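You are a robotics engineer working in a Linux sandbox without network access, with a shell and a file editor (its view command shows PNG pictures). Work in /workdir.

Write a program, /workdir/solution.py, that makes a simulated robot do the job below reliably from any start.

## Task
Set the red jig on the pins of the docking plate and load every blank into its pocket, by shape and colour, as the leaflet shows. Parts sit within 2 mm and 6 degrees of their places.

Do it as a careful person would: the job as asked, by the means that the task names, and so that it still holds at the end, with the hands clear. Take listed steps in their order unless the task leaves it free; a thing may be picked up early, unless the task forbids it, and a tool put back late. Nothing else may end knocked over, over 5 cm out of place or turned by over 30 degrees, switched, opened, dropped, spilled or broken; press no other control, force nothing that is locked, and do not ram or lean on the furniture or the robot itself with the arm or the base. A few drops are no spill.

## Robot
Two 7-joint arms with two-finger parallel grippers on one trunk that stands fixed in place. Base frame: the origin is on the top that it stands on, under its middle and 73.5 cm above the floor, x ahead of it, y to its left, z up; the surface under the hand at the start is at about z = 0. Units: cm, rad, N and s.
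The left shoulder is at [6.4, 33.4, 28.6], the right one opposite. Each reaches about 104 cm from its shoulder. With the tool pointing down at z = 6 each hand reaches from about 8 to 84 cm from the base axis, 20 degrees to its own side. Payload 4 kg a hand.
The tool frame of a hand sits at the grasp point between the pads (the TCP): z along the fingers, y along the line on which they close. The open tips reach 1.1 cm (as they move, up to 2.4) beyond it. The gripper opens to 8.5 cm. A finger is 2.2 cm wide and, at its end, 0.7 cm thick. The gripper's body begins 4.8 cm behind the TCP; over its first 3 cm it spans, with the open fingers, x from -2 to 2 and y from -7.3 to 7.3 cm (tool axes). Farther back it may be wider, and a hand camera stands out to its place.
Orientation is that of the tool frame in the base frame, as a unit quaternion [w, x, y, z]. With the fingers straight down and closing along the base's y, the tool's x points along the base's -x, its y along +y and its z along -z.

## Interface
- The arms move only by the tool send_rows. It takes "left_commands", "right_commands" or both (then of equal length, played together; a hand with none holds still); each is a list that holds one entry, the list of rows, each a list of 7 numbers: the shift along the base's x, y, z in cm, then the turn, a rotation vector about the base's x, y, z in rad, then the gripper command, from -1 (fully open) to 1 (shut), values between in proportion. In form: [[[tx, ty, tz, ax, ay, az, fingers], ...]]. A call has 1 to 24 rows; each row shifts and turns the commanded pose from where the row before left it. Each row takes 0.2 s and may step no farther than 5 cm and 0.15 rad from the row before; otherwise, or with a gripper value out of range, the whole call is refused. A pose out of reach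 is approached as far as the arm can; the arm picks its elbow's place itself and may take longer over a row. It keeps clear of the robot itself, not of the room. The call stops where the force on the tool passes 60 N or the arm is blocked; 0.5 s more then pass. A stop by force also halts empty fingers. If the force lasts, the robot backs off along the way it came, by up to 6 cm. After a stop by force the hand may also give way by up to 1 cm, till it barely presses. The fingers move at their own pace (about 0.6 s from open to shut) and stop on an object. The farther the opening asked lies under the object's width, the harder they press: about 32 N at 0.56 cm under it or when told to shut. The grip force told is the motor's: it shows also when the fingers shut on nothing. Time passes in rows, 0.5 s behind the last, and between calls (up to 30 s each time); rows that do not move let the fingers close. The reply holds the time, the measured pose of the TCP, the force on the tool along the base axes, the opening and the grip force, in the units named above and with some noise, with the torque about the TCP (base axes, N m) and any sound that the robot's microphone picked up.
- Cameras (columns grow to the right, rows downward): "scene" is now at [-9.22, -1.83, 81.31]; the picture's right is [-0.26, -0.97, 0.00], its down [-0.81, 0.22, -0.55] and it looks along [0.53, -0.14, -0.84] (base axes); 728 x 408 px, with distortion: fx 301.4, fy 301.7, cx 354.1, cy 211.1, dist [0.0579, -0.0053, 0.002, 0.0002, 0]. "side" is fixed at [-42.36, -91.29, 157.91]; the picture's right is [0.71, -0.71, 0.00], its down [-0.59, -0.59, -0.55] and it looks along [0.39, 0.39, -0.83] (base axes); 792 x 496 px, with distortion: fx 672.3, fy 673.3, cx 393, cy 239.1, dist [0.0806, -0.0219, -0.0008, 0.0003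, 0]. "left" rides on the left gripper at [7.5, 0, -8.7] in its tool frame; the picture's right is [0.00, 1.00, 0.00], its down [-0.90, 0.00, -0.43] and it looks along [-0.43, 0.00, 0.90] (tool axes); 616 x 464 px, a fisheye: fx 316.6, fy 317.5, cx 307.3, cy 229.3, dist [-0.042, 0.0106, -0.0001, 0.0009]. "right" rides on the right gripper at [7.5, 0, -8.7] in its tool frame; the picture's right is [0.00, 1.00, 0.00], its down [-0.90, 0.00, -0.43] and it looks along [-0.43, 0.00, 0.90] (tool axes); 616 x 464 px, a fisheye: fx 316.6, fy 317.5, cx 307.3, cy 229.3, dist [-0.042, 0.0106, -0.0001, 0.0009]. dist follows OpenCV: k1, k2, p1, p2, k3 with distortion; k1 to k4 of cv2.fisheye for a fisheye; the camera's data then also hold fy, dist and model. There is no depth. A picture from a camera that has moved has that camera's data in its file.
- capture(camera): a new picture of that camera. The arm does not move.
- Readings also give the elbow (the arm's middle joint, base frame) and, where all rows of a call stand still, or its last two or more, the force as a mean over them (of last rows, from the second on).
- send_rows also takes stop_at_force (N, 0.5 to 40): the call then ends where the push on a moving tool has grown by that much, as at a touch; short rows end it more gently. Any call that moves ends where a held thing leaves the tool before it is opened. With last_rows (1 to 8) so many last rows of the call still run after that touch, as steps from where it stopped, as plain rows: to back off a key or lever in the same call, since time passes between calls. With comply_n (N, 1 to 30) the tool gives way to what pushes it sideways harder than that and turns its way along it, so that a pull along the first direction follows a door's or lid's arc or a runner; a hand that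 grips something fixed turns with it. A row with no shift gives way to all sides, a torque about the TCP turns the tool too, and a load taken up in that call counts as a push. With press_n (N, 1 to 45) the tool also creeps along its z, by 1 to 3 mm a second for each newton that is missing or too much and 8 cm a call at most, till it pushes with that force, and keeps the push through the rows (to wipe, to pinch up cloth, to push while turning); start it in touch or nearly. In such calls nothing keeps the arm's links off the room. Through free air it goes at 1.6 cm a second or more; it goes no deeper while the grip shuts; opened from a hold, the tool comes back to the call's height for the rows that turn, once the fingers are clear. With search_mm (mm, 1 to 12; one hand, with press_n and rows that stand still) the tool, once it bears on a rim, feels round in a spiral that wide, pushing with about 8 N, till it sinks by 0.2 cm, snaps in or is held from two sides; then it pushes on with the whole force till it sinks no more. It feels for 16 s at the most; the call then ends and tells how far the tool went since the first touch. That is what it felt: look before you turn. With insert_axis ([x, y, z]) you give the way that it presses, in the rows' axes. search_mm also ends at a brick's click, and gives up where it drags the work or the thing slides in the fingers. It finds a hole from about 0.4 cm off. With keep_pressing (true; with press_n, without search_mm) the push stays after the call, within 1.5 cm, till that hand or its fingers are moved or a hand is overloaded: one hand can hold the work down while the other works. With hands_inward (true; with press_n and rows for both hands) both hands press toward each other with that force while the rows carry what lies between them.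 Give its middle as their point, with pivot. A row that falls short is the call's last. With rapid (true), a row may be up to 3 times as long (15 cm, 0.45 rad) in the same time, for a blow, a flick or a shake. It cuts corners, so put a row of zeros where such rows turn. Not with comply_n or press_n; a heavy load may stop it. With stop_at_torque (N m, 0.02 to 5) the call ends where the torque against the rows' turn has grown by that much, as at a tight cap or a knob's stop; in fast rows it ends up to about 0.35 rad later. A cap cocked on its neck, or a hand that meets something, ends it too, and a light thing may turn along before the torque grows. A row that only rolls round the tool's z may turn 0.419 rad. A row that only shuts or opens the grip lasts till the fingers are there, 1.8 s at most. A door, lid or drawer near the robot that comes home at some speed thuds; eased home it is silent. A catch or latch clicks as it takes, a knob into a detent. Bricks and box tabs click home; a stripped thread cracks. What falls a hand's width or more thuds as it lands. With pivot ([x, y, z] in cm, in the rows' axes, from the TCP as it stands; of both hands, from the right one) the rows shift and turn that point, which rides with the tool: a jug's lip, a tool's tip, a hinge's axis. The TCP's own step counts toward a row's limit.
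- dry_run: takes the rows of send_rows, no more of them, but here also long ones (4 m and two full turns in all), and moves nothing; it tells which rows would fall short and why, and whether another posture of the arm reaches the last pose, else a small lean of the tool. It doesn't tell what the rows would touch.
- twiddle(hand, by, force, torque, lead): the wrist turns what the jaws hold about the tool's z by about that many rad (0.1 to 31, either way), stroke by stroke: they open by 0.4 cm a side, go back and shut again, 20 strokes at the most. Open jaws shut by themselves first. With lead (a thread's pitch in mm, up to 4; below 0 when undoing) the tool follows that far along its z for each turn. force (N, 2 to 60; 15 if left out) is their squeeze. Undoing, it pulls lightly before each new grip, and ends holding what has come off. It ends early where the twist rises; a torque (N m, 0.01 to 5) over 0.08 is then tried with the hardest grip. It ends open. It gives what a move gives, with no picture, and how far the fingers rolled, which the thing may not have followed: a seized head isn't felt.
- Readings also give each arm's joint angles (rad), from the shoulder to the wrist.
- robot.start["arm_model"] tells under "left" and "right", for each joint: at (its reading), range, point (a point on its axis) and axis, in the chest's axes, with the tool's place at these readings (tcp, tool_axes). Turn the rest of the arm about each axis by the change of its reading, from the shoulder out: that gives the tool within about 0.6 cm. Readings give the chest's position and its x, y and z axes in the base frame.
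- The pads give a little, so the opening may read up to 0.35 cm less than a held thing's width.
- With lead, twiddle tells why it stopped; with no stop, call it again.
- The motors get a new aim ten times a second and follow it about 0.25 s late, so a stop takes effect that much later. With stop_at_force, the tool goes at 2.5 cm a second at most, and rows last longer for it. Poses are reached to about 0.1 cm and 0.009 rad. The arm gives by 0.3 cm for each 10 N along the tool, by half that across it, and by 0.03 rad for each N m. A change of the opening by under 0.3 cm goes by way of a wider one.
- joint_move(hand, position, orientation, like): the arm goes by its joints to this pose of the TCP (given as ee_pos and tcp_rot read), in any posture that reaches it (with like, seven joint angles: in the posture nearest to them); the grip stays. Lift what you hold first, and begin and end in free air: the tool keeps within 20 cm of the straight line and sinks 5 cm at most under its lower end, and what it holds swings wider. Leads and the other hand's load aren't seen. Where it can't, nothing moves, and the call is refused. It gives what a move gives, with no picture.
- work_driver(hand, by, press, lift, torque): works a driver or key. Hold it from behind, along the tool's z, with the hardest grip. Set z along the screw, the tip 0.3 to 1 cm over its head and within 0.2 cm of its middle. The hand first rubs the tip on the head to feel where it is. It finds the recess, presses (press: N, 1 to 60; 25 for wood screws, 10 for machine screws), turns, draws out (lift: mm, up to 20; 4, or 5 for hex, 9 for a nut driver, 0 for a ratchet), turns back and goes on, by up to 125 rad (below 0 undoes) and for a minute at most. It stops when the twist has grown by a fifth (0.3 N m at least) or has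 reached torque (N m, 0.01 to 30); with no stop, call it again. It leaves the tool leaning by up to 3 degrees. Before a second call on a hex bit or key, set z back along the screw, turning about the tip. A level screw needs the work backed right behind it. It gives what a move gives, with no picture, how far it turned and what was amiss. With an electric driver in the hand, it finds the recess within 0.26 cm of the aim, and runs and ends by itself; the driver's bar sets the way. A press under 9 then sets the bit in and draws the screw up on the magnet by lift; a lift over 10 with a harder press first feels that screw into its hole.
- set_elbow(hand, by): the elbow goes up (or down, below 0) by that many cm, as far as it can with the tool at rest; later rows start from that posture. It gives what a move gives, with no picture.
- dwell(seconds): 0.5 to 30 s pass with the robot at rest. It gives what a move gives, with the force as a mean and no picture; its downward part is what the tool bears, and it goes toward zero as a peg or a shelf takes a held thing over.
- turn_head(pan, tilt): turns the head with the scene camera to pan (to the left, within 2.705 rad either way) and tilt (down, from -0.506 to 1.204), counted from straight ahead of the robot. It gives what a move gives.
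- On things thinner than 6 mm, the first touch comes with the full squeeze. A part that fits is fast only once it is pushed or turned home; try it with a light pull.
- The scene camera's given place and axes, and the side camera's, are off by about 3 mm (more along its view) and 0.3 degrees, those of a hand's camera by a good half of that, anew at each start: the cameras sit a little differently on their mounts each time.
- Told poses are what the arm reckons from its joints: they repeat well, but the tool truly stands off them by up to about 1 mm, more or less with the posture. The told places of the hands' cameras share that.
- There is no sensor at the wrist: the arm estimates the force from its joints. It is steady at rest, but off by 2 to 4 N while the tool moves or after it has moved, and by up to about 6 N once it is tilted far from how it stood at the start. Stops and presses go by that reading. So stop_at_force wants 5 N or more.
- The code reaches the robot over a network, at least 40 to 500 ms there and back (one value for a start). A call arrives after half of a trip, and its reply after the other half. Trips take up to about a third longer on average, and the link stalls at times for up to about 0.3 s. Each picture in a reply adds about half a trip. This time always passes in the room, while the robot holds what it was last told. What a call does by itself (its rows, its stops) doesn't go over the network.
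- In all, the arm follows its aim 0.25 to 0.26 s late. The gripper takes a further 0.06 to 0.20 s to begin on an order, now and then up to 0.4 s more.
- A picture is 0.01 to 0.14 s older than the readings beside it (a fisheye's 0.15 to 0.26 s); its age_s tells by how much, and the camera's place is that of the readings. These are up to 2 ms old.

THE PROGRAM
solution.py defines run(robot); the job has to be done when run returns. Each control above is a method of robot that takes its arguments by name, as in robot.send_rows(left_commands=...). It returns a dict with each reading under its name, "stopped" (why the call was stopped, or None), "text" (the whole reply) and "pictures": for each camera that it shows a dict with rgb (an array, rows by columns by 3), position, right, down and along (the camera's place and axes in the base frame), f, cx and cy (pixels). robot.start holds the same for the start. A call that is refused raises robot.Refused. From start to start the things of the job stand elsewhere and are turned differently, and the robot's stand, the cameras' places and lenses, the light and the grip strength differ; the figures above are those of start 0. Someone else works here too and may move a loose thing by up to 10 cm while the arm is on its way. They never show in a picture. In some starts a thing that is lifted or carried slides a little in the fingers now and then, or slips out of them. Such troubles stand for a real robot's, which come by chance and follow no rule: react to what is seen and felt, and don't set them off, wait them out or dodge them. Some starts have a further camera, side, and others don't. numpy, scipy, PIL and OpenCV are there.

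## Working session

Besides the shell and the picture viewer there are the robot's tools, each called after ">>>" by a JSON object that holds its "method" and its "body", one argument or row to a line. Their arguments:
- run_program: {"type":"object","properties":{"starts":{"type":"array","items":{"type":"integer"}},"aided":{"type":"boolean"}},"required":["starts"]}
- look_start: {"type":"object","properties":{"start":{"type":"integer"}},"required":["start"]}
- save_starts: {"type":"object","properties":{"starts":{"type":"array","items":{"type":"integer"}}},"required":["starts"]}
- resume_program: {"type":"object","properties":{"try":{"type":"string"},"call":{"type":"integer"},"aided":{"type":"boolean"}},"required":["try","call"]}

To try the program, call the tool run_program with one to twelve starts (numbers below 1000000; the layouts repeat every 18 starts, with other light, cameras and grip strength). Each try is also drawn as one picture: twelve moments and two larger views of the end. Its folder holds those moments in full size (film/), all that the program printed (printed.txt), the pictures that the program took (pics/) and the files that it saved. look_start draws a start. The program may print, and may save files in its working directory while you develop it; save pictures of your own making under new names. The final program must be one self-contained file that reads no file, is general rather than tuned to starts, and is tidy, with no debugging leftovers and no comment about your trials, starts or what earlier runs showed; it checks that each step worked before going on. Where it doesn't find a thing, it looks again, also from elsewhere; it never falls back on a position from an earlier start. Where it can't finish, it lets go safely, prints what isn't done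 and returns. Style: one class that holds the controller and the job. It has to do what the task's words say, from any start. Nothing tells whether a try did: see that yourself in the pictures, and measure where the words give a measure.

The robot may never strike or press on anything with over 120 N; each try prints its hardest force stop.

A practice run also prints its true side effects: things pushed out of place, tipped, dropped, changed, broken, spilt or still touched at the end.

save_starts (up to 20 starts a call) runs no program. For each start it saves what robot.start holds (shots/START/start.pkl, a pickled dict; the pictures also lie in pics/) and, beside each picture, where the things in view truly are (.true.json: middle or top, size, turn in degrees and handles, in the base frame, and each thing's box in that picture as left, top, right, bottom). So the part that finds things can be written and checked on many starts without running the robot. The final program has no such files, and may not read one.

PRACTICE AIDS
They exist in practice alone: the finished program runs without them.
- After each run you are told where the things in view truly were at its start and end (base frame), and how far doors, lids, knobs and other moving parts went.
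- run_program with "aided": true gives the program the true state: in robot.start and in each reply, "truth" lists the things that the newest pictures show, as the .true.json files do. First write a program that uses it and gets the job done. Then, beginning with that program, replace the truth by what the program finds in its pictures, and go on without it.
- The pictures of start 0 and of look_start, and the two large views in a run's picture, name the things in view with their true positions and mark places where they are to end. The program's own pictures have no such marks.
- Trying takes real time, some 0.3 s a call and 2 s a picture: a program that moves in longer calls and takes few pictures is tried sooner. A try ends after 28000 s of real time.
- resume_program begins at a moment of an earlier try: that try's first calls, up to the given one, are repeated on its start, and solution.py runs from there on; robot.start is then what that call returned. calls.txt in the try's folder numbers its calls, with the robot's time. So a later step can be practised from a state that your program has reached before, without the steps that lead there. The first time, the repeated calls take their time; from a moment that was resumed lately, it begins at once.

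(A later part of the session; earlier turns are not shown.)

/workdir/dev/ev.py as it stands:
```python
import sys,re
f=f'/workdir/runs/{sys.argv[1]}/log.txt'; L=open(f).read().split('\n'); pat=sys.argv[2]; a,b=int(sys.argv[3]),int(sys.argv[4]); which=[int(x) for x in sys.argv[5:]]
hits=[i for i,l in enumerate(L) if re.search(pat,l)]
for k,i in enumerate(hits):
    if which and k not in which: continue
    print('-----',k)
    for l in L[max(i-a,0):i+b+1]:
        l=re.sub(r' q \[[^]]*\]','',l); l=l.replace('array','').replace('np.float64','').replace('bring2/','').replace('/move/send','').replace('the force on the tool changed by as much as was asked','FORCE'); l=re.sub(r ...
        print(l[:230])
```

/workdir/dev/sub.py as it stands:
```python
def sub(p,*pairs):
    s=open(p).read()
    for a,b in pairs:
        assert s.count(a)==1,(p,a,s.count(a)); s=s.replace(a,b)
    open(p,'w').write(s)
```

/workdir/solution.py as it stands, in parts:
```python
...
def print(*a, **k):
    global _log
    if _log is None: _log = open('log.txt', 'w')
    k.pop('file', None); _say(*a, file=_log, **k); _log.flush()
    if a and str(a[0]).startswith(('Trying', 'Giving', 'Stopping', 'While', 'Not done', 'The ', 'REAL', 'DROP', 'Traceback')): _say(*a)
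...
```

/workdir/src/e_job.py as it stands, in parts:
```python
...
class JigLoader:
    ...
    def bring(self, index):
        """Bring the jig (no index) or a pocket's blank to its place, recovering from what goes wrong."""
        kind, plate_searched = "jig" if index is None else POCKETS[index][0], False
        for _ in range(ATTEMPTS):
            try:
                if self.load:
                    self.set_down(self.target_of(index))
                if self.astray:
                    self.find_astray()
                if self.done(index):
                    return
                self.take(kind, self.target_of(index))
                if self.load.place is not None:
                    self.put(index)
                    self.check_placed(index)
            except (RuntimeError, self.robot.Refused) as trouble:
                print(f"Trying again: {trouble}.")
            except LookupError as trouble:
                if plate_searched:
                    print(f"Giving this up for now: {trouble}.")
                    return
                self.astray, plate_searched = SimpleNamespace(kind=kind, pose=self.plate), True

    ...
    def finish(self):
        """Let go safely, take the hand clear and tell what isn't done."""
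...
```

```bash
cd /workdir && python dev/ev.py 021_start4011 'missed' 6 3 | cut -c1-200; grep -n "PLAN ('gold'" runs/021_start4011/log.txt | cut -c1-200; grep -n "SEAT" runs/021_start4011/log.txt | tail -19 | cut -c1-200; python dev/ev.py 021_start4011 "seem to sit" 1 14 | cut -c1-200;  grep -n "AIM 11\|AIM 9" -A6 runs/021_start4011/log.txt | cut -c1-220
```

```text
----- 0
MAP white(53,-39)0.85 blue(50,-47)0.83 beech(29,-60)0.89 yellow(23,-45)0.85 beech(37,-37)0.85 black(32,-38)0.81 blue(45,-34)0.78 yellow(30,-54)0.76 beech(45,-40)0.74 gold(30,-30)0.81 gold(23,-37)0.81
PLAN ('white', 'right', -2.1, 2.6, ([ 53.04, -39.11, 0.7 , 2.96, 0. , 0. ]), ([ 44.14, -16.95, 1.9 , -1.57, 0. , 0. ]), '')
 [79] t142/176 take/grip r 11 [ 53.026 -39.105 0.69 2.955 -0.002 -0.002] w 3.76 F [0.7, 0.0, 0.6] 
 [80] t144/178 take/grip/set_fingers/send r 2 [ 53.016 -39.105 0.67 2.963 -0.002 -0.002] w 0.0 F [-0.8, 0.5, 0.2] 
 [81] t145/179 take/grip/set_fingers/send r 2 [ 53.016 -39.105 0.67 2.963 -0.002 -0.002] w 3.79 F [-0.3, 0.0, 0.7] 
 [82] t146/180 take/grip r 3 [ 53.045 -39.056 5.06 2.955 -0.002 0.002] w 3.79 F [-0.1, -0.3, -0.4] 
Trying again: the grip on the white piece missed.
PLAN ('white', 'right', -1.4, 2.6, ([ 53.04, -39.11, 0.95, 2.96, 0. , 0. ]), ([ 44.14, -16.95, 2.15, -1.57, 0. , 0. ]), '')
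 [84] t148/181 take/follow r 5 [ 53.04 -39.065 5.29 2.955 -0.002 -0. ] w 3.79 F [1.2, -0.5, -0.4] 
 [85] capture right bring/take/observe/capture
209:PLAN ('gold', 'right', 3.4, 2.8, array([ 29.4 , -29.65,   1.06,   2.09,   0.  ,  -0.35]), array([31.96, -5.55,  2.26, -2.62,  0.  , -0.35]), '')
213:PLAN ('gold', 'right', 0.5, 2.8, array([ 29.41, -30.  ,   0.87,   2.09,   0.  ,  -0.17]), array([32.13, -5.31,  2.07,  3.14,  0.  , -0.17]), '')
241:PLAN ('gold', 'right', 4.1, 2.8, array([ 22.1 , -36.99,   1.06,   2.62,   0.  ,  -0.35]), array([ 31.86, -16.91,   2.26,   3.14,   0.  ,  -0.35]), '')
246:PLAN ('gold', 'right', 1.4, 2.8, array([ 22.13, -36.96,   1.06,   2.62,   0.  ,  -0.35]), array([ 31.86, -16.91,   2.26,   3.14,   0.  ,  -0.35]), '')
315:SEAT 12 beech True 1.00 55 [0.03 0.09 0.   0.01 0.   0.  ] 
331:SEAT 13 beech True 0.98 54 [-0.04  0.03  0.    0.    0.    0.  ] 
348:SEAT 14 beech True 1.00 55 [-0.06  0.02  0.    0.    0.    0.  ] 
356:SEAT 0 white True 0.99 124 [-0.01 -0.03 -0.09 -0.   -0.    0.02] 
357:SEAT 1 white True 1.00 134 [ 0.02  0.04 -0.05 -0.   -0.04  0.  ] 
358:SEAT 2 white True 0.97 120 [-0.02 -0.01 -0.04  0.01  0.05 -0.01] 
359:SEAT 3 white True 0.99 117 [ 0.01  0.07 -0.06 -0.01  0.03  0.03] 
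360:SEAT 4 blue True 0.90 94 [-0.02 -0.02 -0.08  0.    0.03  0.01] 
361:SEAT 5 yellow True 0.97 109 [ 0.01 -0.01 -0.1   0.   -0.03  0.06] 
362:SEAT 6 yellow True 0.97 109 [ 0.01  0.01 -0.05  0.   -0.05  0.04] 
363:SEAT 7 blue True 0.95 99 [ 0.01  0.   -0.09  0.01 -0.04 -0.04] 
364:SEAT 8 gold True 0.91 100 [-0.01 -0.01 -0.06  0.    0.01  0.06] 
365:SEAT 9 black True 0.86 93 [-0.01  0.05 -0.13  0.    0.05  0.02] 
366:SEAT 10 gold True 0.93 87 [-0.03  0.   -0.11  0.    0.02  0.01] 
367:SEAT 11 black False 0.79 84 [ 0.06  0.02 -0.23  0.   -0.14 -0.01] 
377:SEAT 11 black True 0.90 90 [ 0.01  0.03 -0.13  0.   -0.04  0.05] 
379:SEAT 12 beech True 0.99 120 [ 0.01  0.06 -0.01 -0.   -0.04 -0.01] 
380:SEAT 13 beech True 0.98 120 [-0.06  0.   -0.02 -0.    0.04  0.02] 
381:SEAT 14 beech True 1.00 102 [-0.08  0.03 -0.05  0.    0.01 -0.01] 
----- 0
SEAT 11 black False 0.79 84 [ 0.06 0.02 -0.23 0. -0.14 -0.01] 
The black blank of pocket 12 doesn't seem to sit right.
 [291] t522/718 find_astray/rise r 3 [ 35.86 -13.99 14.78 1.923 0. 0. ] w 8.52 F [0.0, -0.7, 0.7] 
 [292] t523/719 inspect/find_astray/set_fingers/send r 2 [ 35.86 -13.99 14.78 1.923 0. 0. ] w 8.52 F [-0.3, -0.6, 0.5] 
 [294] t525/721 travel/follow r 7 [ 32.296 -22.667 11.97 1.735 0.001 -0.002] w 8.52 F [1.5, -0.5, -0.5] 
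 [295] capture right inspect/find_astray/look_round/look_at/capture
 [297] t529/725 travel/follow r 17 [ 32.285 -22.671 11.93 -2.755 -0. -0.002] w 8.52 F [1.0, 0.3, -0.6] 
 [298] capture right inspect/find_astray/look_round/look_at/capture
 [300] t534/729 travel/follow r 17 [ 32.208 -22.643 12.06 -0.953 -0. 0.009] w 8.52 F [0.8, -0.4, -0.1] 
 [301] capture right inspect/find_astray/look_round/look_at/capture
SEAT 11 black True 0.90 90 [ 0.01 0.03 -0.13 0. -0.04 0.05] 
ASTRAY [] [ 35.95 -14.02 1.8 4.71 0. 0. ]
SEAT 12 beech True 0.99 120 [ 0.01 0.06 -0.01 -0. -0.04 -0.01] 
SEAT 13 beech True 0.98 120 [-0.06 0. -0.02 -0. 0.04 0.02] 
SEAT 14 beech True 1.00 102 [-0.08 0.03 -0.05 0. 0.01 -0.01] 
 [303] t538/734 travel/follow r 14 [ 45.951 -55.987 27.96 -1.348 -0. -0.003] w 8.52 F [0.2, 0.3, -0.2] 
234:AIM 9 black jig [-0.04  -0.083 -0.005 -0.001] 169 0.93 blank [ 0.095 -0.101 -0.002 -0.   ] 58 0.82 
235-  [192] t338/467 put/lower/move/send  r 10 [ 32.471 -11.055   1.94    3.14    0.002  -0.004] w 2.81 F [0.4, -1.2, 1.8] q [ 1.   0.6  0.4  2.2 -0.5  0.5 -0.1] stopped in row 10 (right hand): the force on the tool chan
236-LOWER -0.03 [0.07 0.04]
237-  [193] t339/469 put/release/set_fingers/send  r 2 [ 32.471 -11.059   1.93    3.14    0.004  -0.004] w 3.48 F [0.9, -1.3, 1.2] q [ 1.   0.6  0.4  2.2 -0.5  0.5 -0.1]  
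238-  [194] t341/470 put/release/move/send  r 7 [ 32.461 -11.025   6.33    3.14    0.002  -0.004] w 3.48 F [1.0, -1.6, -0.6] q [ 1.1  0.5  0.5  2.2 -0.4  0.6 -0.2]  
239-  [195] capture right _run_code/bring2/bring/check_placed/capture
240-SEAT 9 black True 0.73 35 [0.08 0.05 0.   0.   0.   0.  ] 
--
291:AIM 11 black jig [-0.041 -0.009 -0.007  0.   ] 165 0.90 blank [ 0.081 -0.167  0.027  0.   ] 58 0.76 
292-  [238] t426/577 put/lower/move/send  r 11 [ 32.131 -22.603   2.229   3.141   0.006  -0.344] w 2.83 F [0.8, -0.2, 3.3] q [ 0.1  0.7 -0.2  2.   0.   0.8 -0.3] stopped in row 11 (right hand): the force on the tool chan
293-LOWER 0.02 [0.1  0.04]
294-  [239] t427/579 put/release/set_fingers/send  r 2 [ 32.131 -22.603   2.229   3.141   0.006  -0.344] w 3.48 F [0.9, -0.4, 3.0] q [ 0.1  0.7 -0.2  2.   0.   0.8 -0.3]  
295-  [240] t429/580 put/release/move/send  r 8 [ 33.581 -22.623   6.399   3.141   0.006  -0.344] w 3.48 F [0.9, -0.7, -0.3] q [ 0.1  0.6 -0.2  2.   0.   0.9 -0.3]  
296-  [241] capture right _run_code/bring2/bring/check_placed/capture
297-SEAT 11 black True 0.90 43 [0.12 0.03 0.   0.   0.   0.  ] 
```

```bash
cd /workdir && python - <<'E'
import sys; sys.path.insert(0,'dev')
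from sub import sub
sub('src/e_job.py',
('''        except (RuntimeError, self.robot.Refused) as trouble:
            print(f"Stopping: {trouble}.")
        finally:
            self.finish()
''','''        except Exception as trouble:  # whatever ends the job, the hand has to let go safely
            print(f"Stopping: {trouble!r}.")
        self.finish()
'''))
E
dev/build.sh final && awk 'length>120{print FILENAME": "FNR": "length}' solution.py; tail -24 solution.py; cp solution.py dev/final_022.py; cp -r src dev/src_022; md5sum solution.py; diff dev/final_019.py solution.py; python -c "print([s%18 for s in (6002,6003,6004,6005,6006,6007,6008,6009,6010,6011,6012,6016)])"
```

```text
1510 solution.py
        undone += [f"pocket {index + 1} lacks its {pocket[0]} blank"
                   for index, pocket in enumerate(POCKETS) if not self.done(index)]
        print("Not done: " + "; ".join(undone) + "." if undone else "The jig is docked and loaded.")

    def run(self):
        try:
            self.find_jig(self.find_fixtures())
            self.use("left")
            self.measure_plate()
            self.bring(None)
            for _ in range(3 if self.docked else 0):
                for index in range(len(POCKETS)):
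                    self.bring(index)
                if not self.load:
                    self.inspect()
                if len(self.seated) == len(POCKETS):
                    break
        except Exception as trouble:  # whatever ends the job, the hand has to let go safely
            print(f"Stopping: {trouble!r}.")
        self.finish()


def run(robot):
    JigLoader(robot).run()
8ca6a641158819b95567936904a99cc9  solution.py
311c311,312
<         costs.append(cost + extra + tilt_cost(tilt))
---
>         bite = beyond * np.tan(tilt) - level  # how far the fingers reach down the middle of a side
>         costs.append(cost + extra + tilt_cost(tilt) + 8 * (shape is ROUND and bite < 0.35))
785a787
>         self.misses = []  # the hand's poses at grips that have failed
944a947,948
>         for miss in self.misses:
>             costs += 6 * (np.abs(picks - miss) < [1, 1, 0.12, np.inf, np.inf, 0.08]).all(axis=1)
1315a1320
>             self.misses.append(plan.pick)
1499,1502c1504,1506
<         except (RuntimeError, self.robot.Refused) as trouble:
<             print(f"Stopping: {trouble}.")
<         finally:
<             self.finish()
---
>         except Exception as trouble:  # whatever ends the job, the hand has to let go safely
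>             print(f"Stopping: {trouble!r}.")
>         self.finish()
[8, 9, 10, 11, 12, 13, 14, 15, 16, 17, 0, 4]
```

>>> {"method": "run_program", "body": {
  "starts": [6002,6003,6004,6005,6006,6007,6008,6009,6010,6011,6012,6016]
}}

```text
start 6002: the program ran to its end; ended at 630 s after 315 calls; force stops 0; side effects: none; picture: runs/022_start6002/film.png
truly, at the start (base frame, cm): red jig middle [40.1, 47.0, 1.7], turned -88.0 degrees; white name blank middle [34.5, -25.1, 0.7], turned -45.0 degrees; white name blank middle [28.2, -13.8, 0.7], turned 42.0 degrees; white name blank middle [50.7, -16.5, 0.7], turned 120.0 degrees; white name blank middle [45.5, -26.7, 0.7], turned -8.0 degrees; blue hexagon blank middle [51.1, 3.4, 0.7], turned 23.0 degrees; yellow hexagon blank middle [37.4, -33.9, 0.7], turned -135.0 degrees; yellow hexagon blank middle [21.5, -20.9, 0.7], turned 36.0 degrees; blue hexagon blank middle [44.4, -20.6, 0.7], turned -112.0 degrees; gold round blank middle [28.7, -20.4, 0.7], turned -71.0 degrees; black round blank middle [14.9, -14.0, 0.7], turned 88.0 degrees; gold round blank middle [27.3, -8.0, 0.7], turned -87.0 degrees; black round blank middle [34.5, -17.2, 0.7], turned 168.0 degrees; beech shield blank middle [34.0, -7.8, 0.7], turned 20.0 degrees; beech shield blank middle [14.7, -37.4, 0.7], turned -92.0 degrees; beech shield blank middle [40.8, -9.4, 0.7], turned -67.0 degrees
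truly, at the end (base frame, cm): red jig middle [36.0, 11.0, 2.5], turned -90.0 degrees; white name blank middle [44.3, 13.9, 1.9], turned -90.0 degrees; white name blank middle [44.3, 19.7, 1.9], turned -90.0 degrees; white name blank middle [44.2, 8.1, 1.9], turned 90.0 degrees; white name blank middle [44.2, 2.3, 1.9], turned 90.0 degrees; blue hexagon blank middle [39.6, 2.3, 1.9], turned 30.0 degrees; yellow hexagon blank middle [39.7, 13.9, 1.9], turned -149.0 degrees; yellow hexagon blank middle [39.6, 8.1, 1.9], turned 150.0 degrees; blue hexagon blank middle [39.7, 19.7, 1.9], turned -89.0 degrees; gold round blank middle [32.4, 8.1, 1.9], turned -41.0 degrees; black round blank middle [32.4, 2.3, 1.9], turned 28.0 degrees; gold round blank middle [32.5, 19.7, 1.9], turned -88.0 degrees; black round blank middle [32.4, 13.9, 1.9], turned -162.0 degrees; beech shield blank middle [27.9, 19.8, 1.9], turned 90.0 degrees; beech shield blank middle [27.9, 8.0, 1.9], turned -90.0 degrees; beech shield blank middle [27.9, 13.8, 1.9], turned -89.0 degrees
Trying again: the blue piece slipped out of the fingers.
Trying again: the blue piece slipped out of the fingers.
The jig is docked and loaded.

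start 6003: the program ran to its end; ended at 63 s after 30 calls; force stops 0; side effects: none; picture: runs/022_start6003/film.png
truly, at the start (base frame, cm): red jig middle [24.0, 8.8, 1.7], turned -62.0 degrees; white name blank middle [31.3, -71.8, 0.7], turned -97.0 degrees; white name blank middle [0.6, -40.7, 0.7], turned -59.0 degrees; white name blank middle [39.2, -46.6, 0.7], turned -87.0 degrees; white name blank middle [29.1, -62.2, 0.7], turned -142.0 degrees; blue hexagon blank middle [33.5, -43.6, 0.7], turned -82.0 degrees; yellow hexagon blank middle [3.1, -66.2, 0.7], turned -86.0 degrees; yellow hexagon blank middle [6.4, -53.0, 0.7], turned -37.0 degrees; blue hexagon blank middle [37.0, -60.0, 0.7], turned 132.0 degrees; gold round blank middle [19.5, -55.2, 0.7], turned 160.0 degrees; black round blank middle [13.5, -63.9, 0.7], turned -24.0 degrees; gold round blank middle [12.1, -27.6, 0.7], turned 0.0 degrees; black round blank middle [13.4, -58.4, 0.7], turned -125.0 degrees; beech shield blank middle [16.0, -42.2, 0.7], turned -138.0 degrees; beech shield blank middle [22.5, -71.6, 0.7], turned 83.0 degrees; beech shield blank middle [40.1, -41.4, 0.7], turned 9.0 degrees
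truly, at the end (base frame, cm): red jig middle [26.0, -24.0, 2.5], turned -90.0 degrees; white name blank middle [31.3, -71.8, 0.7], turned -97.0 degrees; white name blank middle [0.6, -40.7, 0.7], turned -59.0 degrees; white name blank middle [39.2, -46.6, 0.7], turned -87.0 degrees; white name blank middle [29.1, -62.2, 0.7], turned -142.0 degrees; blue hexagon blank middle [33.5, -43.6, 0.7], turned -82.0 degrees; yellow hexagon blank middle [3.1, -66.2, 0.7], turned -86.0 degrees; yellow hexagon blank middle [6.4, -53.0, 0.7], turned -37.0 degrees; blue hexagon blank middle [37.0, -60.0, 0.7], turned 132.0 degrees; gold round blank middle [19.5, -55.2, 0.7], turned 160.0 degrees; black round blank middle [13.5, -63.9, 0.7], turned -24.0 degrees; gold round blank middle [12.1, -27.6, 0.7], turned 0.0 degrees; black round blank middle [13.4, -58.4, 0.7], turned -125.0 degrees; beech shield blank middle [16.0, -42.2, 0.7], turned -138.0 degrees; beech shield blank middle [22.5, -71.6, 0.7], turned 83.0 degrees; beech shield blank middle [40.1, -41.4, 0.7], turned 9.0 degrees
e right hand can't get a view of [ 26. -24.   2.].
Trying again: the right hand can't get a view of [ 26. -24.   2.].
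Trying again: the right hand can't get a view of [ 26. -24.   2.].
Trying again: the right hand can't get a view of [ 26. -24.   2.].
Trying again: the right hand can't get a view of [ 26. -24.   2.].
Trying again: the right hand can't get a view of [ 26. -24.   2.].
Trying again: the right hand can't get a view of [ 26. -24.   2.].
Trying again: the right hand can't get a view of [ 26. -24.   2.].
Trying again: the right hand can't get a view of [ 26. -24.   2.].
Trying again: the right hand can't get a view of [ 26. -24.   2.].
Trying again: the right hand can't get a view of [ 26. -24.   2.].
Trying again: the right hand can't get a view of [ 26. -24.   2.].
Trying again: the right hand can't get a view of [ 26. -24.   2.].
Trying again: the right hand can't get a view of [ 26. -24.   2.].
Trying again: the right hand can't get a view of [ 26. -24.   2.].
Trying again: the right hand can't get a view of [ 26. -24.   2.].
Trying again: the right hand can't get a view of [ 26. -24.   2.].
Trying again: the right hand can't get a view of [ 26. -24.   2.].
Trying again: the right hand can't get a view of [ 26. -24.   2.].
Trying again: the right hand can't get a view of [ 26. -24.   2.].
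Trying again: the right hand can't get a view of [ 26. -24.   2.].
Trying again: the right hand can't get a view of [ 26. -24.   2.].
Trying again: the right hand can't get a view of [ 26. -24.   2.].
Trying again: the right hand can't get a view of [ 26. -24.   2.].
Trying again: the right hand can't get a view of [ 26. -24.   2.].
Trying again: the right hand can't get a view of [ 26. -24.   2.].
Trying again: the right hand can't get a view of [ 26. -24.   2.].
Trying again: the right hand can't get a view of [ 26. -24.   2.].
Trying again: the right hand can't get a view of [ 26. -24.   2.].
Stopping: RuntimeError("the right hand can't get a view of [ 26. -24.   2.]").
Not done: pocket 1 lacks its white blank; pocket 2 lacks its white blank; pocket 3 lacks its white blank; pocket 4 lacks its white blank; pocket 5 lacks its blue blank; pocket 6 lacks its yellow blank; pocket 7 lacks its yellow blank; pocket 8 lacks its blue blank; pocket 9 lacks its gold blank; pocket 10 lacks its black blank; pocket 11 lacks its gold blank; pocket 12 lacks its black blank; pocket 13 lacks its beech blank; pocket 14 lacks its beech blank; pocket 15 lacks its beech blank.

start 6004: the program ran to its end; ended at 518 s after 254 calls; force stops 0; side effects: none; picture: runs/022_start6004/film.png
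truly, at the start (base frame, cm): red jig middle [36.8, 45.4, 1.7], turned -55.0 degrees; white name blank middle [52.0, -30.0, 0.7], turned -176.0 degrees; white name blank middle [25.6, -15.4, 0.7], turned 153.0 degrees; white name blank middle [48.3, -19.9, 0.7], turned -35.0 degrees; white name blank middle [38.9, -33.1, 0.7], turned -89.0 degrees; blue hexagon blank middle [48.2, -11.7, 0.7], turned 68.0 degrees; yellow hexagon blank middle [31.7, -40.2, 0.7], turned -1.0 degrees; yellow hexagon blank middle [14.1, -17.3, 0.7], turned 141.0 degrees; blue hexagon blank middle [44.7, -31.2, 0.7], turned 164.0 degrees; gold round blank middle [26.7, -21.1, 0.7], turned -178.0 degrees; black round blank middle [21.6, -31.4, 0.7], turned -106.0 degrees; gold round blank middle [33.8, -10.4, 0.7], turned 72.0 degrees; black round blank middle [31.5, -30.8, 0.7], turned -60.0 degrees; beech shield blank middle [37.6, -18.8, 0.7], turned -140.0 degrees; beech shield blank middle [16.0, -36.4, 0.7], turned -135.0 degrees; beech shield blank middle [42.9, -9.9, 0.7], turned -9.0 degrees
truly, at the end (base frame, cm): red jig middle [36.0, 6.0, 2.5], turned -90.0 degrees; white name blank middle [44.3, 14.7, 1.9], turned -90.0 degrees; white name blank middle [44.2, -2.7, 1.9], turned 89.0 degrees; white name blank middle [44.2, 3.1, 1.9], turned 90.0 degrees; white name blank middle [44.3, 8.8, 1.9], turned -90.0 degrees; blue hexagon blank middle [39.7, -2.7, 1.9], turned 90.0 degrees; yellow hexagon blank middle [39.7, 8.9, 1.9], turned -30.0 degrees; yellow hexagon blank middle [39.7, 3.1, 1.9], turned -150.0 degrees; blue hexagon blank middle [39.7, 14.7, 1.9], turned -150.0 degrees; gold round blank middle [32.5, 3.1, 1.9], turned -179.0 degrees; black round blank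 middle [32.5, -2.7, 1.9], turned -106.0 degrees; gold round blank middle [32.4, 14.7, 1.9], turned 42.0 degrees; black round blank middle [32.5, 8.9, 1.9], turned -30.0 degrees; beech shield blank middle [27.8, 14.8, 1.9], turned 89.0 degrees; beech shield blank middle [27.8, 2.9, 1.9], turned -90.0 degrees; beech shield blank middle [27.8, 8.8, 1.9], turned -90.0 degrees
The jig is docked and loaded.

start 6005: the program ran to its end; ended at 513 s after 247 calls; force stops 0; side effects: none; picture: runs/022_start6005/film.png
truly, at the start (base frame, cm): red jig middle [32.1, 46.6, 1.7], turned 94.0 degrees; white name blank middle [26.1, -27.9, 0.7], turned 46.0 degrees; white name blank middle [29.3, -8.3, 0.7], turned -145.0 degrees; white name blank middle [53.0, -15.7, 0.7], turned 157.0 degrees; white name blank middle [42.5, -20.5, 0.7], turned -107.0 degrees; blue hexagon blank middle [41.3, -6.6, 0.7], turned -93.0 degrees; yellow hexagon blank middle [27.5, -38.6, 0.7], turned 116.0 degrees; yellow hexagon blank middle [23.7, -13.8, 0.7], turned -98.0 degrees; blue hexagon blank middle [34.7, -28.1, 0.7], turned -19.0 degrees; gold round blank middle [29.7, -17.5, 0.7], turned 159.0 degrees; black round blank middle [6.3, -16.8, 0.7], turned 84.0 degrees; gold round blank middle [14.6, 3.6, 0.7], turned 118.0 degrees; black round blank middle [15.4, -23.2, 0.7], turned 97.0 degrees; beech shield blank middle [43.2, -14.7, 0.7], turned -78.0 degrees; beech shield blank middle [19.3, -40.3, 0.7], turned -147.0 degrees; beech shield blank middle [35.4, -9.0, 0.7], turned -24.0 degrees
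truly, at the end (base frame, cm): red jig middle [31.0, 11.0, 2.5], turned -90.0 degrees; white name blank middle [39.2, 2.3, 1.9], turned 90.0 degrees; white name blank middle [39.2, 19.7, 1.9], turned -90.0 degrees; white name blank middle [39.2, 8.1, 1.9], turned 89.0 degrees; white name blank middle [39.2, 13.9, 1.9], turned -90.0 degrees; blue hexagon blank middle [34.7, 19.7, 1.9], turned -31.0 degrees; yellow hexagon blank middle [34.6, 8.1, 1.9], turned -90.0 degrees; yellow hexagon blank middle [34.6, 13.9, 1.9], turned -151.0 degrees; blue hexagon blank middle [34.6, 2.3, 1.9], turned -30.0 degrees; gold round blank middle [27.4, 8.1, 1.9], turned -171.0 degrees; black round blank middle [27.4, 13.9, 1.9], turned 25.0 degrees; gold round blank middle [27.4, 19.7, 1.9], turned 118.0 degrees; black round blank middle [27.4, 2.3, 1.9], turned 67.0 degrees; beech shield blank middle [22.8, 13.9, 1.9], turned -90.0 degrees; beech shield blank middle [22.8, 8.1, 1.9], turned -90.0 degrees; beech shield blank middle [22.8, 19.8, 1.9], turned 90.0 degrees
The jig is docked and loaded.

start 6006: the program ran to its end; ended at 503 s after 255 calls; force stops 0; side effects: none; picture: runs/022_start6006/film.png
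truly, at the start (base frame, cm): red jig middle [27.9, 43.6, 1.7], turned 75.0 degrees; white name blank middle [28.0, -23.5, 0.7], turned -24.0 degrees; white name blank middle [24.0, -10.3, 0.7], turned -111.0 degrees; white name blank middle [51.3, -13.0, 0.7], turned -18.0 degrees; white name blank middle [36.2, -28.8, 0.7], turned -87.0 degrees; blue hexagon blank middle [43.8, -11.9, 0.7], turned -93.0 degrees; yellow hexagon blank middle [23.8, -37.3, 0.7], turned 8.0 degrees; yellow hexagon blank middle [6.8, -13.5, 0.7], turned -152.0 degrees; blue hexagon blank middle [38.8, -17.3, 0.7], turned -124.0 degrees; gold round blank middle [27.7, -15.9, 0.7], turned -102.0 degrees; black round blank middle [8.4, -22.1, 0.7], turned -85.0 degrees; gold round blank middle [14.9, -3.4, 0.7], turned -87.0 degrees; black round blank middle [18.9, -22.1, 0.7], turned -99.0 degrees; beech shield blank middle [30.0, -9.2, 0.7], turned -11.0 degrees; beech shield blank middle [2.5, -23.4, 0.7], turned 111.0 degrees; beech shield blank middle [40.0, -5.0, 0.7], turned -5.0 degrees
truly, at the end (base frame, cm): red jig middle [31.0, 11.0, 2.5], turned -90.0 degrees; white name blank middle [39.2, 2.3, 1.9], turned 90.0 degrees; white name blank middle [39.2, 13.9, 1.9], turned -90.0 degrees; white name blank middle [39.2, 8.1, 1.9], turned 90.0 degrees; white name blank middle [39.2, 19.7, 1.9], turned -90.0 degrees; blue hexagon blank middle [34.6, 19.7, 1.9], turned -30.0 degrees; yellow hexagon blank middle [34.6, 13.9, 1.9], turned -149.0 degrees; yellow hexagon blank middle [34.6, 8.1, 1.9], turned -30.0 degrees; blue hexagon blank middle [34.6, 2.3, 1.9], turned -150.0 degrees; gold round blank middle [27.4, 8.2, 1.9], turned -71.0 degrees; black round blank middle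 [27.4, 2.3, 1.9], turned -55.0 degrees; gold round blank middle [27.4, 19.7, 1.9], turned -88.0 degrees; black round blank middle [27.4, 13.9, 1.9], turned -129.0 degrees; beech shield blank middle [22.9, 19.8, 1.9], turned 90.0 degrees; beech shield blank middle [22.8, 8.0, 1.9], turned -90.0 degrees; beech shield blank middle [22.8, 13.9, 1.9], turned -90.0 degrees
The jig is docked and loaded.

start 6007: the program ran to its end; ended at 467 s after 254 calls; force stops 0; side effects: none; picture: runs/022_start6007/film.png
truly, at the start (base frame, cm): red jig middle [28.9, 37.8, 1.7], turned 13.0 degrees; white name blank middle [39.3, -41.7, 0.7], turned 99.0 degrees; white name blank middle [21.3, -11.9, 0.7], turned -16.0 degrees; white name blank middle [51.9, -21.8, 0.7], turned -80.0 degrees; white name blank middle [45.7, -21.3, 0.7], turned -87.0 degrees; blue hexagon blank middle [48.3, -9.5, 0.7], turned 39.0 degrees; yellow hexagon blank middle [41.1, -33.6, 0.7], turned 120.0 degrees; yellow hexagon blank middle [31.4, -22.4, 0.7], turned 2.0 degrees; blue hexagon blank middle [49.9, -30.2, 0.7], turned -81.0 degrees; gold round blank middle [25.6, -24.4, 0.7], turned -70.0 degrees; black round blank middle [6.1, -19.4, 0.7], turned -64.0 degrees; gold round blank middle [31.1, -13.3, 0.7], turned -86.0 degrees; black round blank middle [31.0, -31.6, 0.7], turned -113.0 degrees; beech shield blank middle [36.2, -12.1, 0.7], turned -70.0 degrees; beech shield blank middle [22.5, -40.3, 0.7], turned 39.0 degrees; beech shield blank middle [41.8, -14.5, 0.7], turned 45.0 degrees
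truly, at the end (base frame, cm): red jig middle [36.0, 6.0, 2.5], turned -90.0 degrees; white name blank middle [44.2, 3.1, 1.9], turned 90.0 degrees; white name blank middle [44.3, -2.7, 1.9], turned 90.0 degrees; white name blank middle [44.2, 9.0, 1.9], turned -90.0 degrees; white name blank middle [44.2, 14.8, 1.9], turned -90.0 degrees; blue hexagon blank middle [39.6, -2.7, 1.9], turned -30.0 degrees; yellow hexagon blank middle [39.6, 9.0, 1.9], turned 150.0 degrees; yellow hexagon blank middle [39.6, 3.2, 1.9], turned -29.0 degrees; blue hexagon blank middle [39.6, 14.8, 1.9], turned -29.0 degrees; gold round blank middle [32.4, 3.1, 1.9], turned -100.0 degrees; black round blank middle [32.4, -2.7, 1.9], turned -154.0 degrees; gold round blank middle [32.4, 14.7, 1.9], turned -56.0 degrees; black round blank middle [32.4, 9.0, 1.9], turned -113.0 degrees; beech shield blank middle [27.8, 8.8, 1.9], turned -90.0 degrees; beech shield blank middle [27.8, 3.0, 1.9], turned -90.0 degrees; beech shield blank middle [27.8, 14.8, 1.9], turned 90.0 degrees
Trying again: the grip on the yellow piece missed.
The jig is docked and loaded.

start 6008: the program ran to its end; ended at 488 s after 257 calls; force stops 0; side effects: none; picture: runs/022_start6008/film.png
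truly, at the start (base frame, cm): red jig middle [37.7, 48.6, 1.7], turned 150.0 degrees; white name blank middle [46.4, -28.9, 0.7], turned 154.0 degrees; white name blank middle [16.2, -16.2, 0.7], turned -134.0 degrees; white name blank middle [57.2, -22.0, 0.7], turned 37.0 degrees; white name blank middle [31.6, -17.3, 0.7], turned -58.0 degrees; blue hexagon blank middle [45.1, -10.0, 0.7], turned 12.0 degrees; yellow hexagon blank middle [35.1, -40.4, 0.7], turned -68.0 degrees; yellow hexagon blank middle [32.3, -10.9, 0.7], turned 111.0 degrees; blue hexagon blank middle [44.4, -34.6, 0.7], turned 155.0 degrees; gold round blank middle [30.1, -23.3, 0.7], turned -102.0 degrees; black round blank middle [16.5, -33.3, 0.7], turned 47.0 degrees; gold round blank middle [23.7, -11.0, 0.7], turned -154.0 degrees; black round blank middle [22.8, -27.8, 0.7], turned -148.0 degrees; beech shield blank middle [50.1, -20.8, 0.7], turned 137.0 degrees; beech shield blank middle [25.3, -35.4, 0.7], turned 137.0 degrees; beech shield blank middle [38.1, -10.3, 0.7], turned -174.0 degrees
truly, at the end (base frame, cm): red jig middle [36.0, 6.0, 2.5], turned -90.0 degrees; white name blank middle [44.2, 14.7, 1.9], turned -90.0 degrees; white name blank middle [44.1, -2.8, 1.9], turned 90.0 degrees; white name blank middle [44.1, 3.1, 1.9], turned 90.0 degrees; white name blank middle [44.1, 8.9, 1.9], turned -90.0 degrees; blue hexagon blank middle [39.6, -2.7, 1.9], turned 90.0 degrees; yellow hexagon blank middle [39.6, 8.8, 1.9], turned 29.0 degrees; yellow hexagon blank middle [39.5, 3.1, 1.9], turned 150.0 degrees; blue hexagon blank middle [39.6, 14.7, 1.9], turned -150.0 degrees; gold round blank middle [32.4, 3.1, 1.9], turned -72.0 degrees; black round blank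 middle [32.4, -2.7, 1.9], turned -43.0 degrees; gold round blank middle [32.4, 14.7, 1.9], turned -155.0 degrees; black round blank middle [32.4, 8.9, 1.9], turned -178.0 degrees; beech shield blank middle [27.8, 14.8, 1.9], turned 90.0 degrees; beech shield blank middle [27.8, 3.1, 1.9], turned -90.0 degrees; beech shield blank middle [27.7, 8.9, 1.9], turned -90.0 degrees
The jig is docked and loaded.

start 6009: the program ran to its end; ended at 453 s after 257 calls; force stops 0; side effects: none; picture: runs/022_start6009/film.png
truly, at the start (base frame, cm): red jig middle [31.9, 26.7, 1.7], turned -77.0 degrees; white name blank middle [38.1, -58.1, 0.7], turned 95.0 degrees; white name blank middle [19.2, -20.8, 0.7], turned -10.0 degrees; white name blank middle [53.0, -39.0, 0.7], turned -11.0 degrees; white name blank middle [34.0, -44.0, 0.7], turned -5.0 degrees; blue hexagon blank middle [44.6, -33.6, 0.7], turned 86.0 degrees; yellow hexagon blank middle [29.5, -54.1, 0.7], turned -50.0 degrees; yellow hexagon blank middle [23.5, -44.6, 0.7], turned -172.0 degrees; blue hexagon blank middle [50.2, -46.7, 0.7], turned 21.0 degrees; gold round blank middle [22.5, -37.2, 0.7], turned 76.0 degrees; black round blank middle [6.5, -49.4, 0.7], turned 104.0 degrees; gold round blank middle [29.5, -30.1, 0.7], turned -66.0 degrees; black round blank middle [31.8, -37.8, 0.7], turned -92.0 degrees; beech shield blank middle [45.2, -40.1, 0.7], turned -121.0 degrees; beech shield blank middle [29.1, -59.9, 0.7], turned -74.0 degrees; beech shield blank middle [37.5, -37.0, 0.7], turned -69.0 degrees
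truly, at the end (base frame, cm): red jig middle [36.0, -14.0, 2.5], turned -90.0 degrees; white name blank middle [44.3, -5.3, 1.9], turned -90.0 degrees; white name blank middle [44.2, -22.8, 1.9], turned 90.0 degrees; white name blank middle [44.2, -17.0, 1.9], turned 90.0 degrees; white name blank middle [44.3, -11.1, 1.9], turned -90.0 degrees; blue hexagon blank middle [39.6, -22.7, 1.9], turned 30.0 degrees; yellow hexagon blank middle [39.7, -11.2, 1.9], turned -90.0 degrees; yellow hexagon blank middle [39.6, -17.0, 1.9], turned 30.0 degrees; blue hexagon blank middle [39.7, -5.3, 1.9], turned 90.0 degrees; gold round blank middle [32.4, -16.9, 1.9], turned 106.0 degrees; black round blank middle [32.4, -22.7, 1.9], turned -166.0 degrees; gold round blank middle [32.4, -5.3, 1.9], turned 23.0 degrees; black round blank middle [32.4, -11.1, 1.9], turned -62.0 degrees; beech shield blank middle [27.9, -11.2, 1.9], turned -90.0 degrees; beech shield blank middle [27.8, -5.2, 1.9], turned 90.0 degrees; beech shield blank middle [27.8, -17.0, 1.9], turned -90.0 degrees
The jig is docked and loaded.

start 6010: the program ran to its end; ended at 618 s after 289 calls; force stops 0; side effects: none; picture: runs/022_start6010/film.png
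truly, at the start (base frame, cm): red jig middle [30.0, 47.7, 1.7], turned 177.0 degrees; white name blank middle [42.6, -38.8, 0.7], turned 6.0 degrees; white name blank middle [7.5, -3.2, 0.7], turned -97.0 degrees; white name blank middle [52.3, -23.1, 0.7], turned -58.0 degrees; white name blank middle [41.1, -28.8, 0.7], turned -137.0 degrees; blue hexagon blank middle [50.5, -2.9, 0.7], turned 50.0 degrees; yellow hexagon blank middle [29.5, -30.1, 0.7], turned 83.0 degrees; yellow hexagon blank middle [22.0, -13.8, 0.7], turned -143.0 degrees; blue hexagon blank middle [62.4, -25.2, 0.7], turned -93.0 degrees; gold round blank middle [33.6, -22.9, 0.7], turned -156.0 degrees; black round blank middle [15.2, -15.6, 0.7], turned -87.0 degrees; gold round blank middle [29.1, -13.8, 0.7], turned -83.0 degrees; black round blank middle [44.8, -17.8, 0.7], turned -101.0 degrees; beech shield blank middle [43.7, -22.9, 0.7], turned 22.0 degrees; beech shield blank middle [20.8, -23.2, 0.7], turned -177.0 degrees; beech shield blank middle [34.7, -9.9, 0.7], turned 45.0 degrees
truly, at the end (base frame, cm): red jig middle [36.0, 6.0, 2.5], turned -90.0 degrees; white name blank middle [44.2, 3.1, 1.9], turned 90.0 degrees; white name blank middle [44.2, -2.6, 1.9], turned 90.0 degrees; white name blank middle [44.2, 8.9, 1.9], turned -90.0 degrees; white name blank middle [44.2, 14.7, 1.9], turned -90.0 degrees; blue hexagon blank middle [39.6, -2.7, 1.9], turned 90.0 degrees; yellow hexagon blank middle [39.6, 3.1, 1.9], turned -150.0 degrees; yellow hexagon blank middle [39.6, 8.9, 1.9], turned -90.0 degrees; blue hexagon blank middle [39.6, 14.7, 1.9], turned -90.0 degrees; gold round blank middle [32.4, 3.1, 1.9], turned -126.0 degrees; black round blank middle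 [32.4, -2.7, 1.9], turned -150.0 degrees; gold round blank middle [32.4, 14.7, 1.9], turned -53.0 degrees; black round blank middle [32.4, 8.9, 1.9], turned -131.0 degrees; beech shield blank middle [27.8, 14.9, 1.9], turned 90.0 degrees; beech shield blank middle [27.8, 8.9, 1.9], turned -91.0 degrees; beech shield blank middle [27.8, 3.1, 1.9], turned -90.0 degrees
Trying again: the white piece slipped out of the fingers.
The jig is docked and loaded.

start 6011: the program ran to its end; ended at 1791 s after 853 calls; force stops 0; side effects: none; picture: runs/022_start6011/film.png
truly, at the start (base frame, cm): red jig middle [29.6, 35.3, 1.7], turned 171.0 degrees; white name blank middle [42.0, -39.3, 0.7], turned 176.0 degrees; white name blank middle [13.4, -8.9, 0.7], turned 77.0 degrees; white name blank middle [60.0, -21.9, 0.7], turned -15.0 degrees; white name blank middle [48.2, -23.0, 0.7], turned -175.0 degrees; blue hexagon blank middle [48.5, -17.1, 0.7], turned -78.0 degrees; yellow hexagon blank middle [37.9, -27.6, 0.7], turned -51.0 degrees; yellow hexagon blank middle [15.1, -15.7, 0.7], turned -38.0 degrees; blue hexagon blank middle [53.9, -16.6, 0.7], turned 30.0 degrees; gold round blank middle [31.1, -22.6, 0.7], turned -64.0 degrees; black round blank middle [9.7, -25.2, 0.7], turned 52.0 degrees; gold round blank middle [31.9, -16.6, 0.7], turned 88.0 degrees; black round blank middle [22.6, -32.9, 0.7], turned 101.0 degrees; beech shield blank middle [42.0, -19.2, 0.7], turned -130.0 degrees; beech shield blank middle [26.9, -43.8, 0.7], turned 166.0 degrees; beech shield blank middle [35.9, -11.1, 0.7], turned -112.0 degrees
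truly, at the end (base frame, cm): red jig middle [36.0, 6.0, 2.5], turned -90.0 degrees; white name blank middle [44.3, 14.7, 1.9], turned -90.0 degrees; white name blank middle [44.2, -2.8, 1.9], turned 90.0 degrees; white name blank middle [44.2, 3.0, 1.9], turned 90.0 degrees; white name blank middle [44.2, 8.9, 1.9], turned -90.0 degrees; blue hexagon blank middle [39.7, 14.7, 1.9], turned 30.0 degrees; yellow hexagon blank middle [39.6, 8.9, 1.9], turned -30.0 degrees; yellow hexagon blank middle [39.6, 3.1, 2.4], turned 37.0 degrees; blue hexagon blank middle [39.7, -2.8, 1.9], turned 151.0 degrees; gold round blank middle [32.4, 3.1, 1.9], turned -33.0 degrees; black round blank middle [32.4, -2.7, 1.9], turned -97.0 degrees; gold round blank middle [32.4, 14.6, 1.9], turned 118.0 degrees; black round blank middle [32.4, 8.9, 1.9], turned 100.0 degrees; beech shield blank middle [27.8, 14.7, 1.9], turned 90.0 degrees; beech shield blank middle [27.8, 8.8, 1.9], turned -90.0 degrees; beech shield blank middle [27.8, 3.0, 1.9], turned -90.0 degrees
Trying again: the yellow piece doesn't seem to sit right.
Giving this up for now: no yellow piece that a hand can take was found.
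Trying again: the black piece slipped out of the fingers.
Giving this up for now: no yellow piece that a hand can take was found.
Giving this up for now: no yellow piece that a hand can take was found.
Not done: pocket 7 lacks its yellow blank.

start 6012: the program ran to its end; ended at 535 s after 265 calls; force stops 0; side effects: none; picture: runs/022_start6012/film.png
truly, at the start (base frame, cm): red jig middle [29.3, 18.4, 1.7], turned -66.0 degrees; white name blank middle [44.4, -64.1, 0.7], turned -76.0 degrees; white name blank middle [15.7, -28.2, 0.7], turned -90.0 degrees; white name blank middle [59.8, -39.4, 0.7], turned 38.0 degrees; white name blank middle [34.5, -52.0, 0.7], turned 137.0 degrees; blue hexagon blank middle [51.3, -40.1, 0.7], turned 26.0 degrees; yellow hexagon blank middle [20.8, -65.5, 0.7], turned 95.0 degrees; yellow hexagon blank middle [18.1, -34.2, 0.7], turned -102.0 degrees; blue hexagon blank middle [44.8, -50.8, 0.7], turned 152.0 degrees; gold round blank middle [31.2, -44.1, 0.7], turned 131.0 degrees; black round blank middle [16.5, -42.4, 0.7], turned 142.0 degrees; gold round blank middle [30.1, -31.8, 0.7], turned -87.0 degrees; black round blank middle [26.9, -54.9, 0.7], turned 77.0 degrees; beech shield blank middle [39.2, -42.2, 0.7], turned -21.0 degrees; beech shield blank middle [11.2, -54.7, 0.7], turned -79.0 degrees; beech shield blank middle [32.3, -36.8, 0.7], turned 81.0 degrees
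truly, at the end (base frame, cm): red jig middle [36.0, -14.0, 2.5], turned -90.0 degrees; white name blank middle [44.3, -11.1, 1.9], turned -90.0 degrees; white name blank middle [44.2, -16.9, 1.9], turned 90.0 degrees; white name blank middle [44.2, -22.7, 1.9], turned 90.0 degrees; white name blank middle [44.2, -5.2, 1.9], turned -90.0 degrees; blue hexagon blank middle [39.6, -22.7, 1.9], turned 30.0 degrees; yellow hexagon blank middle [39.6, -11.1, 1.9], turned 150.0 degrees; yellow hexagon blank middle [39.6, -16.9, 1.9], turned 30.0 degrees; blue hexagon blank middle [39.7, -5.3, 1.9], turned -150.0 degrees; gold round blank middle [32.4, -16.9, 1.9], turned 162.0 degrees; black round blank middle [32.4, -22.7, 1.9], turned 172.0 degrees; gold round blank middle [32.4, -5.3, 1.9], turned -28.0 degrees; black round blank middle [32.4, -11.1, 1.9], turned 136.0 degrees; beech shield blank middle [27.8, -5.1, 1.9], turned 91.0 degrees; beech shield blank middle [27.8, -17.0, 1.9], turned -90.0 degrees; beech shield blank middle [27.9, -11.2, 1.9], turned -90.0 degrees
Trying again: the gold piece slipped out of the fingers.
The jig is docked and loaded.

start 6016: the program ran to its end; ended at 505 s after 257 calls; force stops 0; side effects: none; picture: runs/022_start6016/film.png
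truly, at the start (base frame, cm): red jig middle [29.7, 41.4, 1.7], turned 73.0 degrees; white name blank middle [46.8, -33.0, 0.7], turned 96.0 degrees; white name blank middle [13.2, 6.1, 0.7], turned -55.0 degrees; white name blank middle [36.0, -5.4, 0.7], turned -46.0 degrees; white name blank middle [27.6, -17.7, 0.7], turned -45.0 degrees; blue hexagon blank middle [50.8, -10.3, 0.7], turned 73.0 degrees; yellow hexagon blank middle [36.9, -29.9, 0.7], turned 169.0 degrees; yellow hexagon blank middle [23.2, -4.9, 0.7], turned -177.0 degrees; blue hexagon blank middle [49.2, -22.3, 0.7], turned 13.0 degrees; gold round blank middle [30.4, -12.4, 0.7], turned -88.0 degrees; black round blank middle [13.9, -8.9, 0.7], turned 115.0 degrees; gold round blank middle [14.9, -2.2, 0.7], turned 124.0 degrees; black round blank middle [36.3, -23.4, 0.7], turned 165.0 degrees; beech shield blank middle [40.2, -16.9, 0.7], turned -146.0 degrees; beech shield blank middle [18.5, -30.4, 0.7], turned 18.0 degrees; beech shield blank middle [50.1, -1.2, 0.7], turned 55.0 degrees
truly, at the end (base frame, cm): red jig middle [36.0, 11.0, 2.5], turned -90.0 degrees; white name blank middle [44.2, 19.6, 1.9], turned -90.0 degrees; white name blank middle [44.2, 2.3, 1.9], turned 90.0 degrees; white name blank middle [44.2, 13.9, 1.9], turned -90.0 degrees; white name blank middle [44.2, 8.1, 1.9], turned 90.0 degrees; blue hexagon blank middle [39.5, 2.2, 1.9], turned 150.0 degrees; yellow hexagon blank middle [39.6, 13.8, 1.9], turned -90.0 degrees; yellow hexagon blank middle [39.6, 8.0, 1.9], turned 90.0 degrees; blue hexagon blank middle [39.6, 19.7, 1.9], turned 89.0 degrees; gold round blank middle [32.4, 19.6, 1.9], turned -58.0 degrees; black round blank middle [32.3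, 2.3, 1.9], turned 85.0 degrees; gold round blank middle [32.3, 8.1, 1.9], turned 123.0 degrees; black round blank middle [32.4, 13.9, 1.9], turned -165.0 degrees; beech shield blank middle [27.8, 19.8, 1.9], turned 89.0 degrees; beech shield blank middle [27.8, 13.7, 1.9], turned -90.0 degrees; beech shield blank middle [27.8, 8.0, 1.9], turned -90.0 degrees
The jig is docked and loaded.
```

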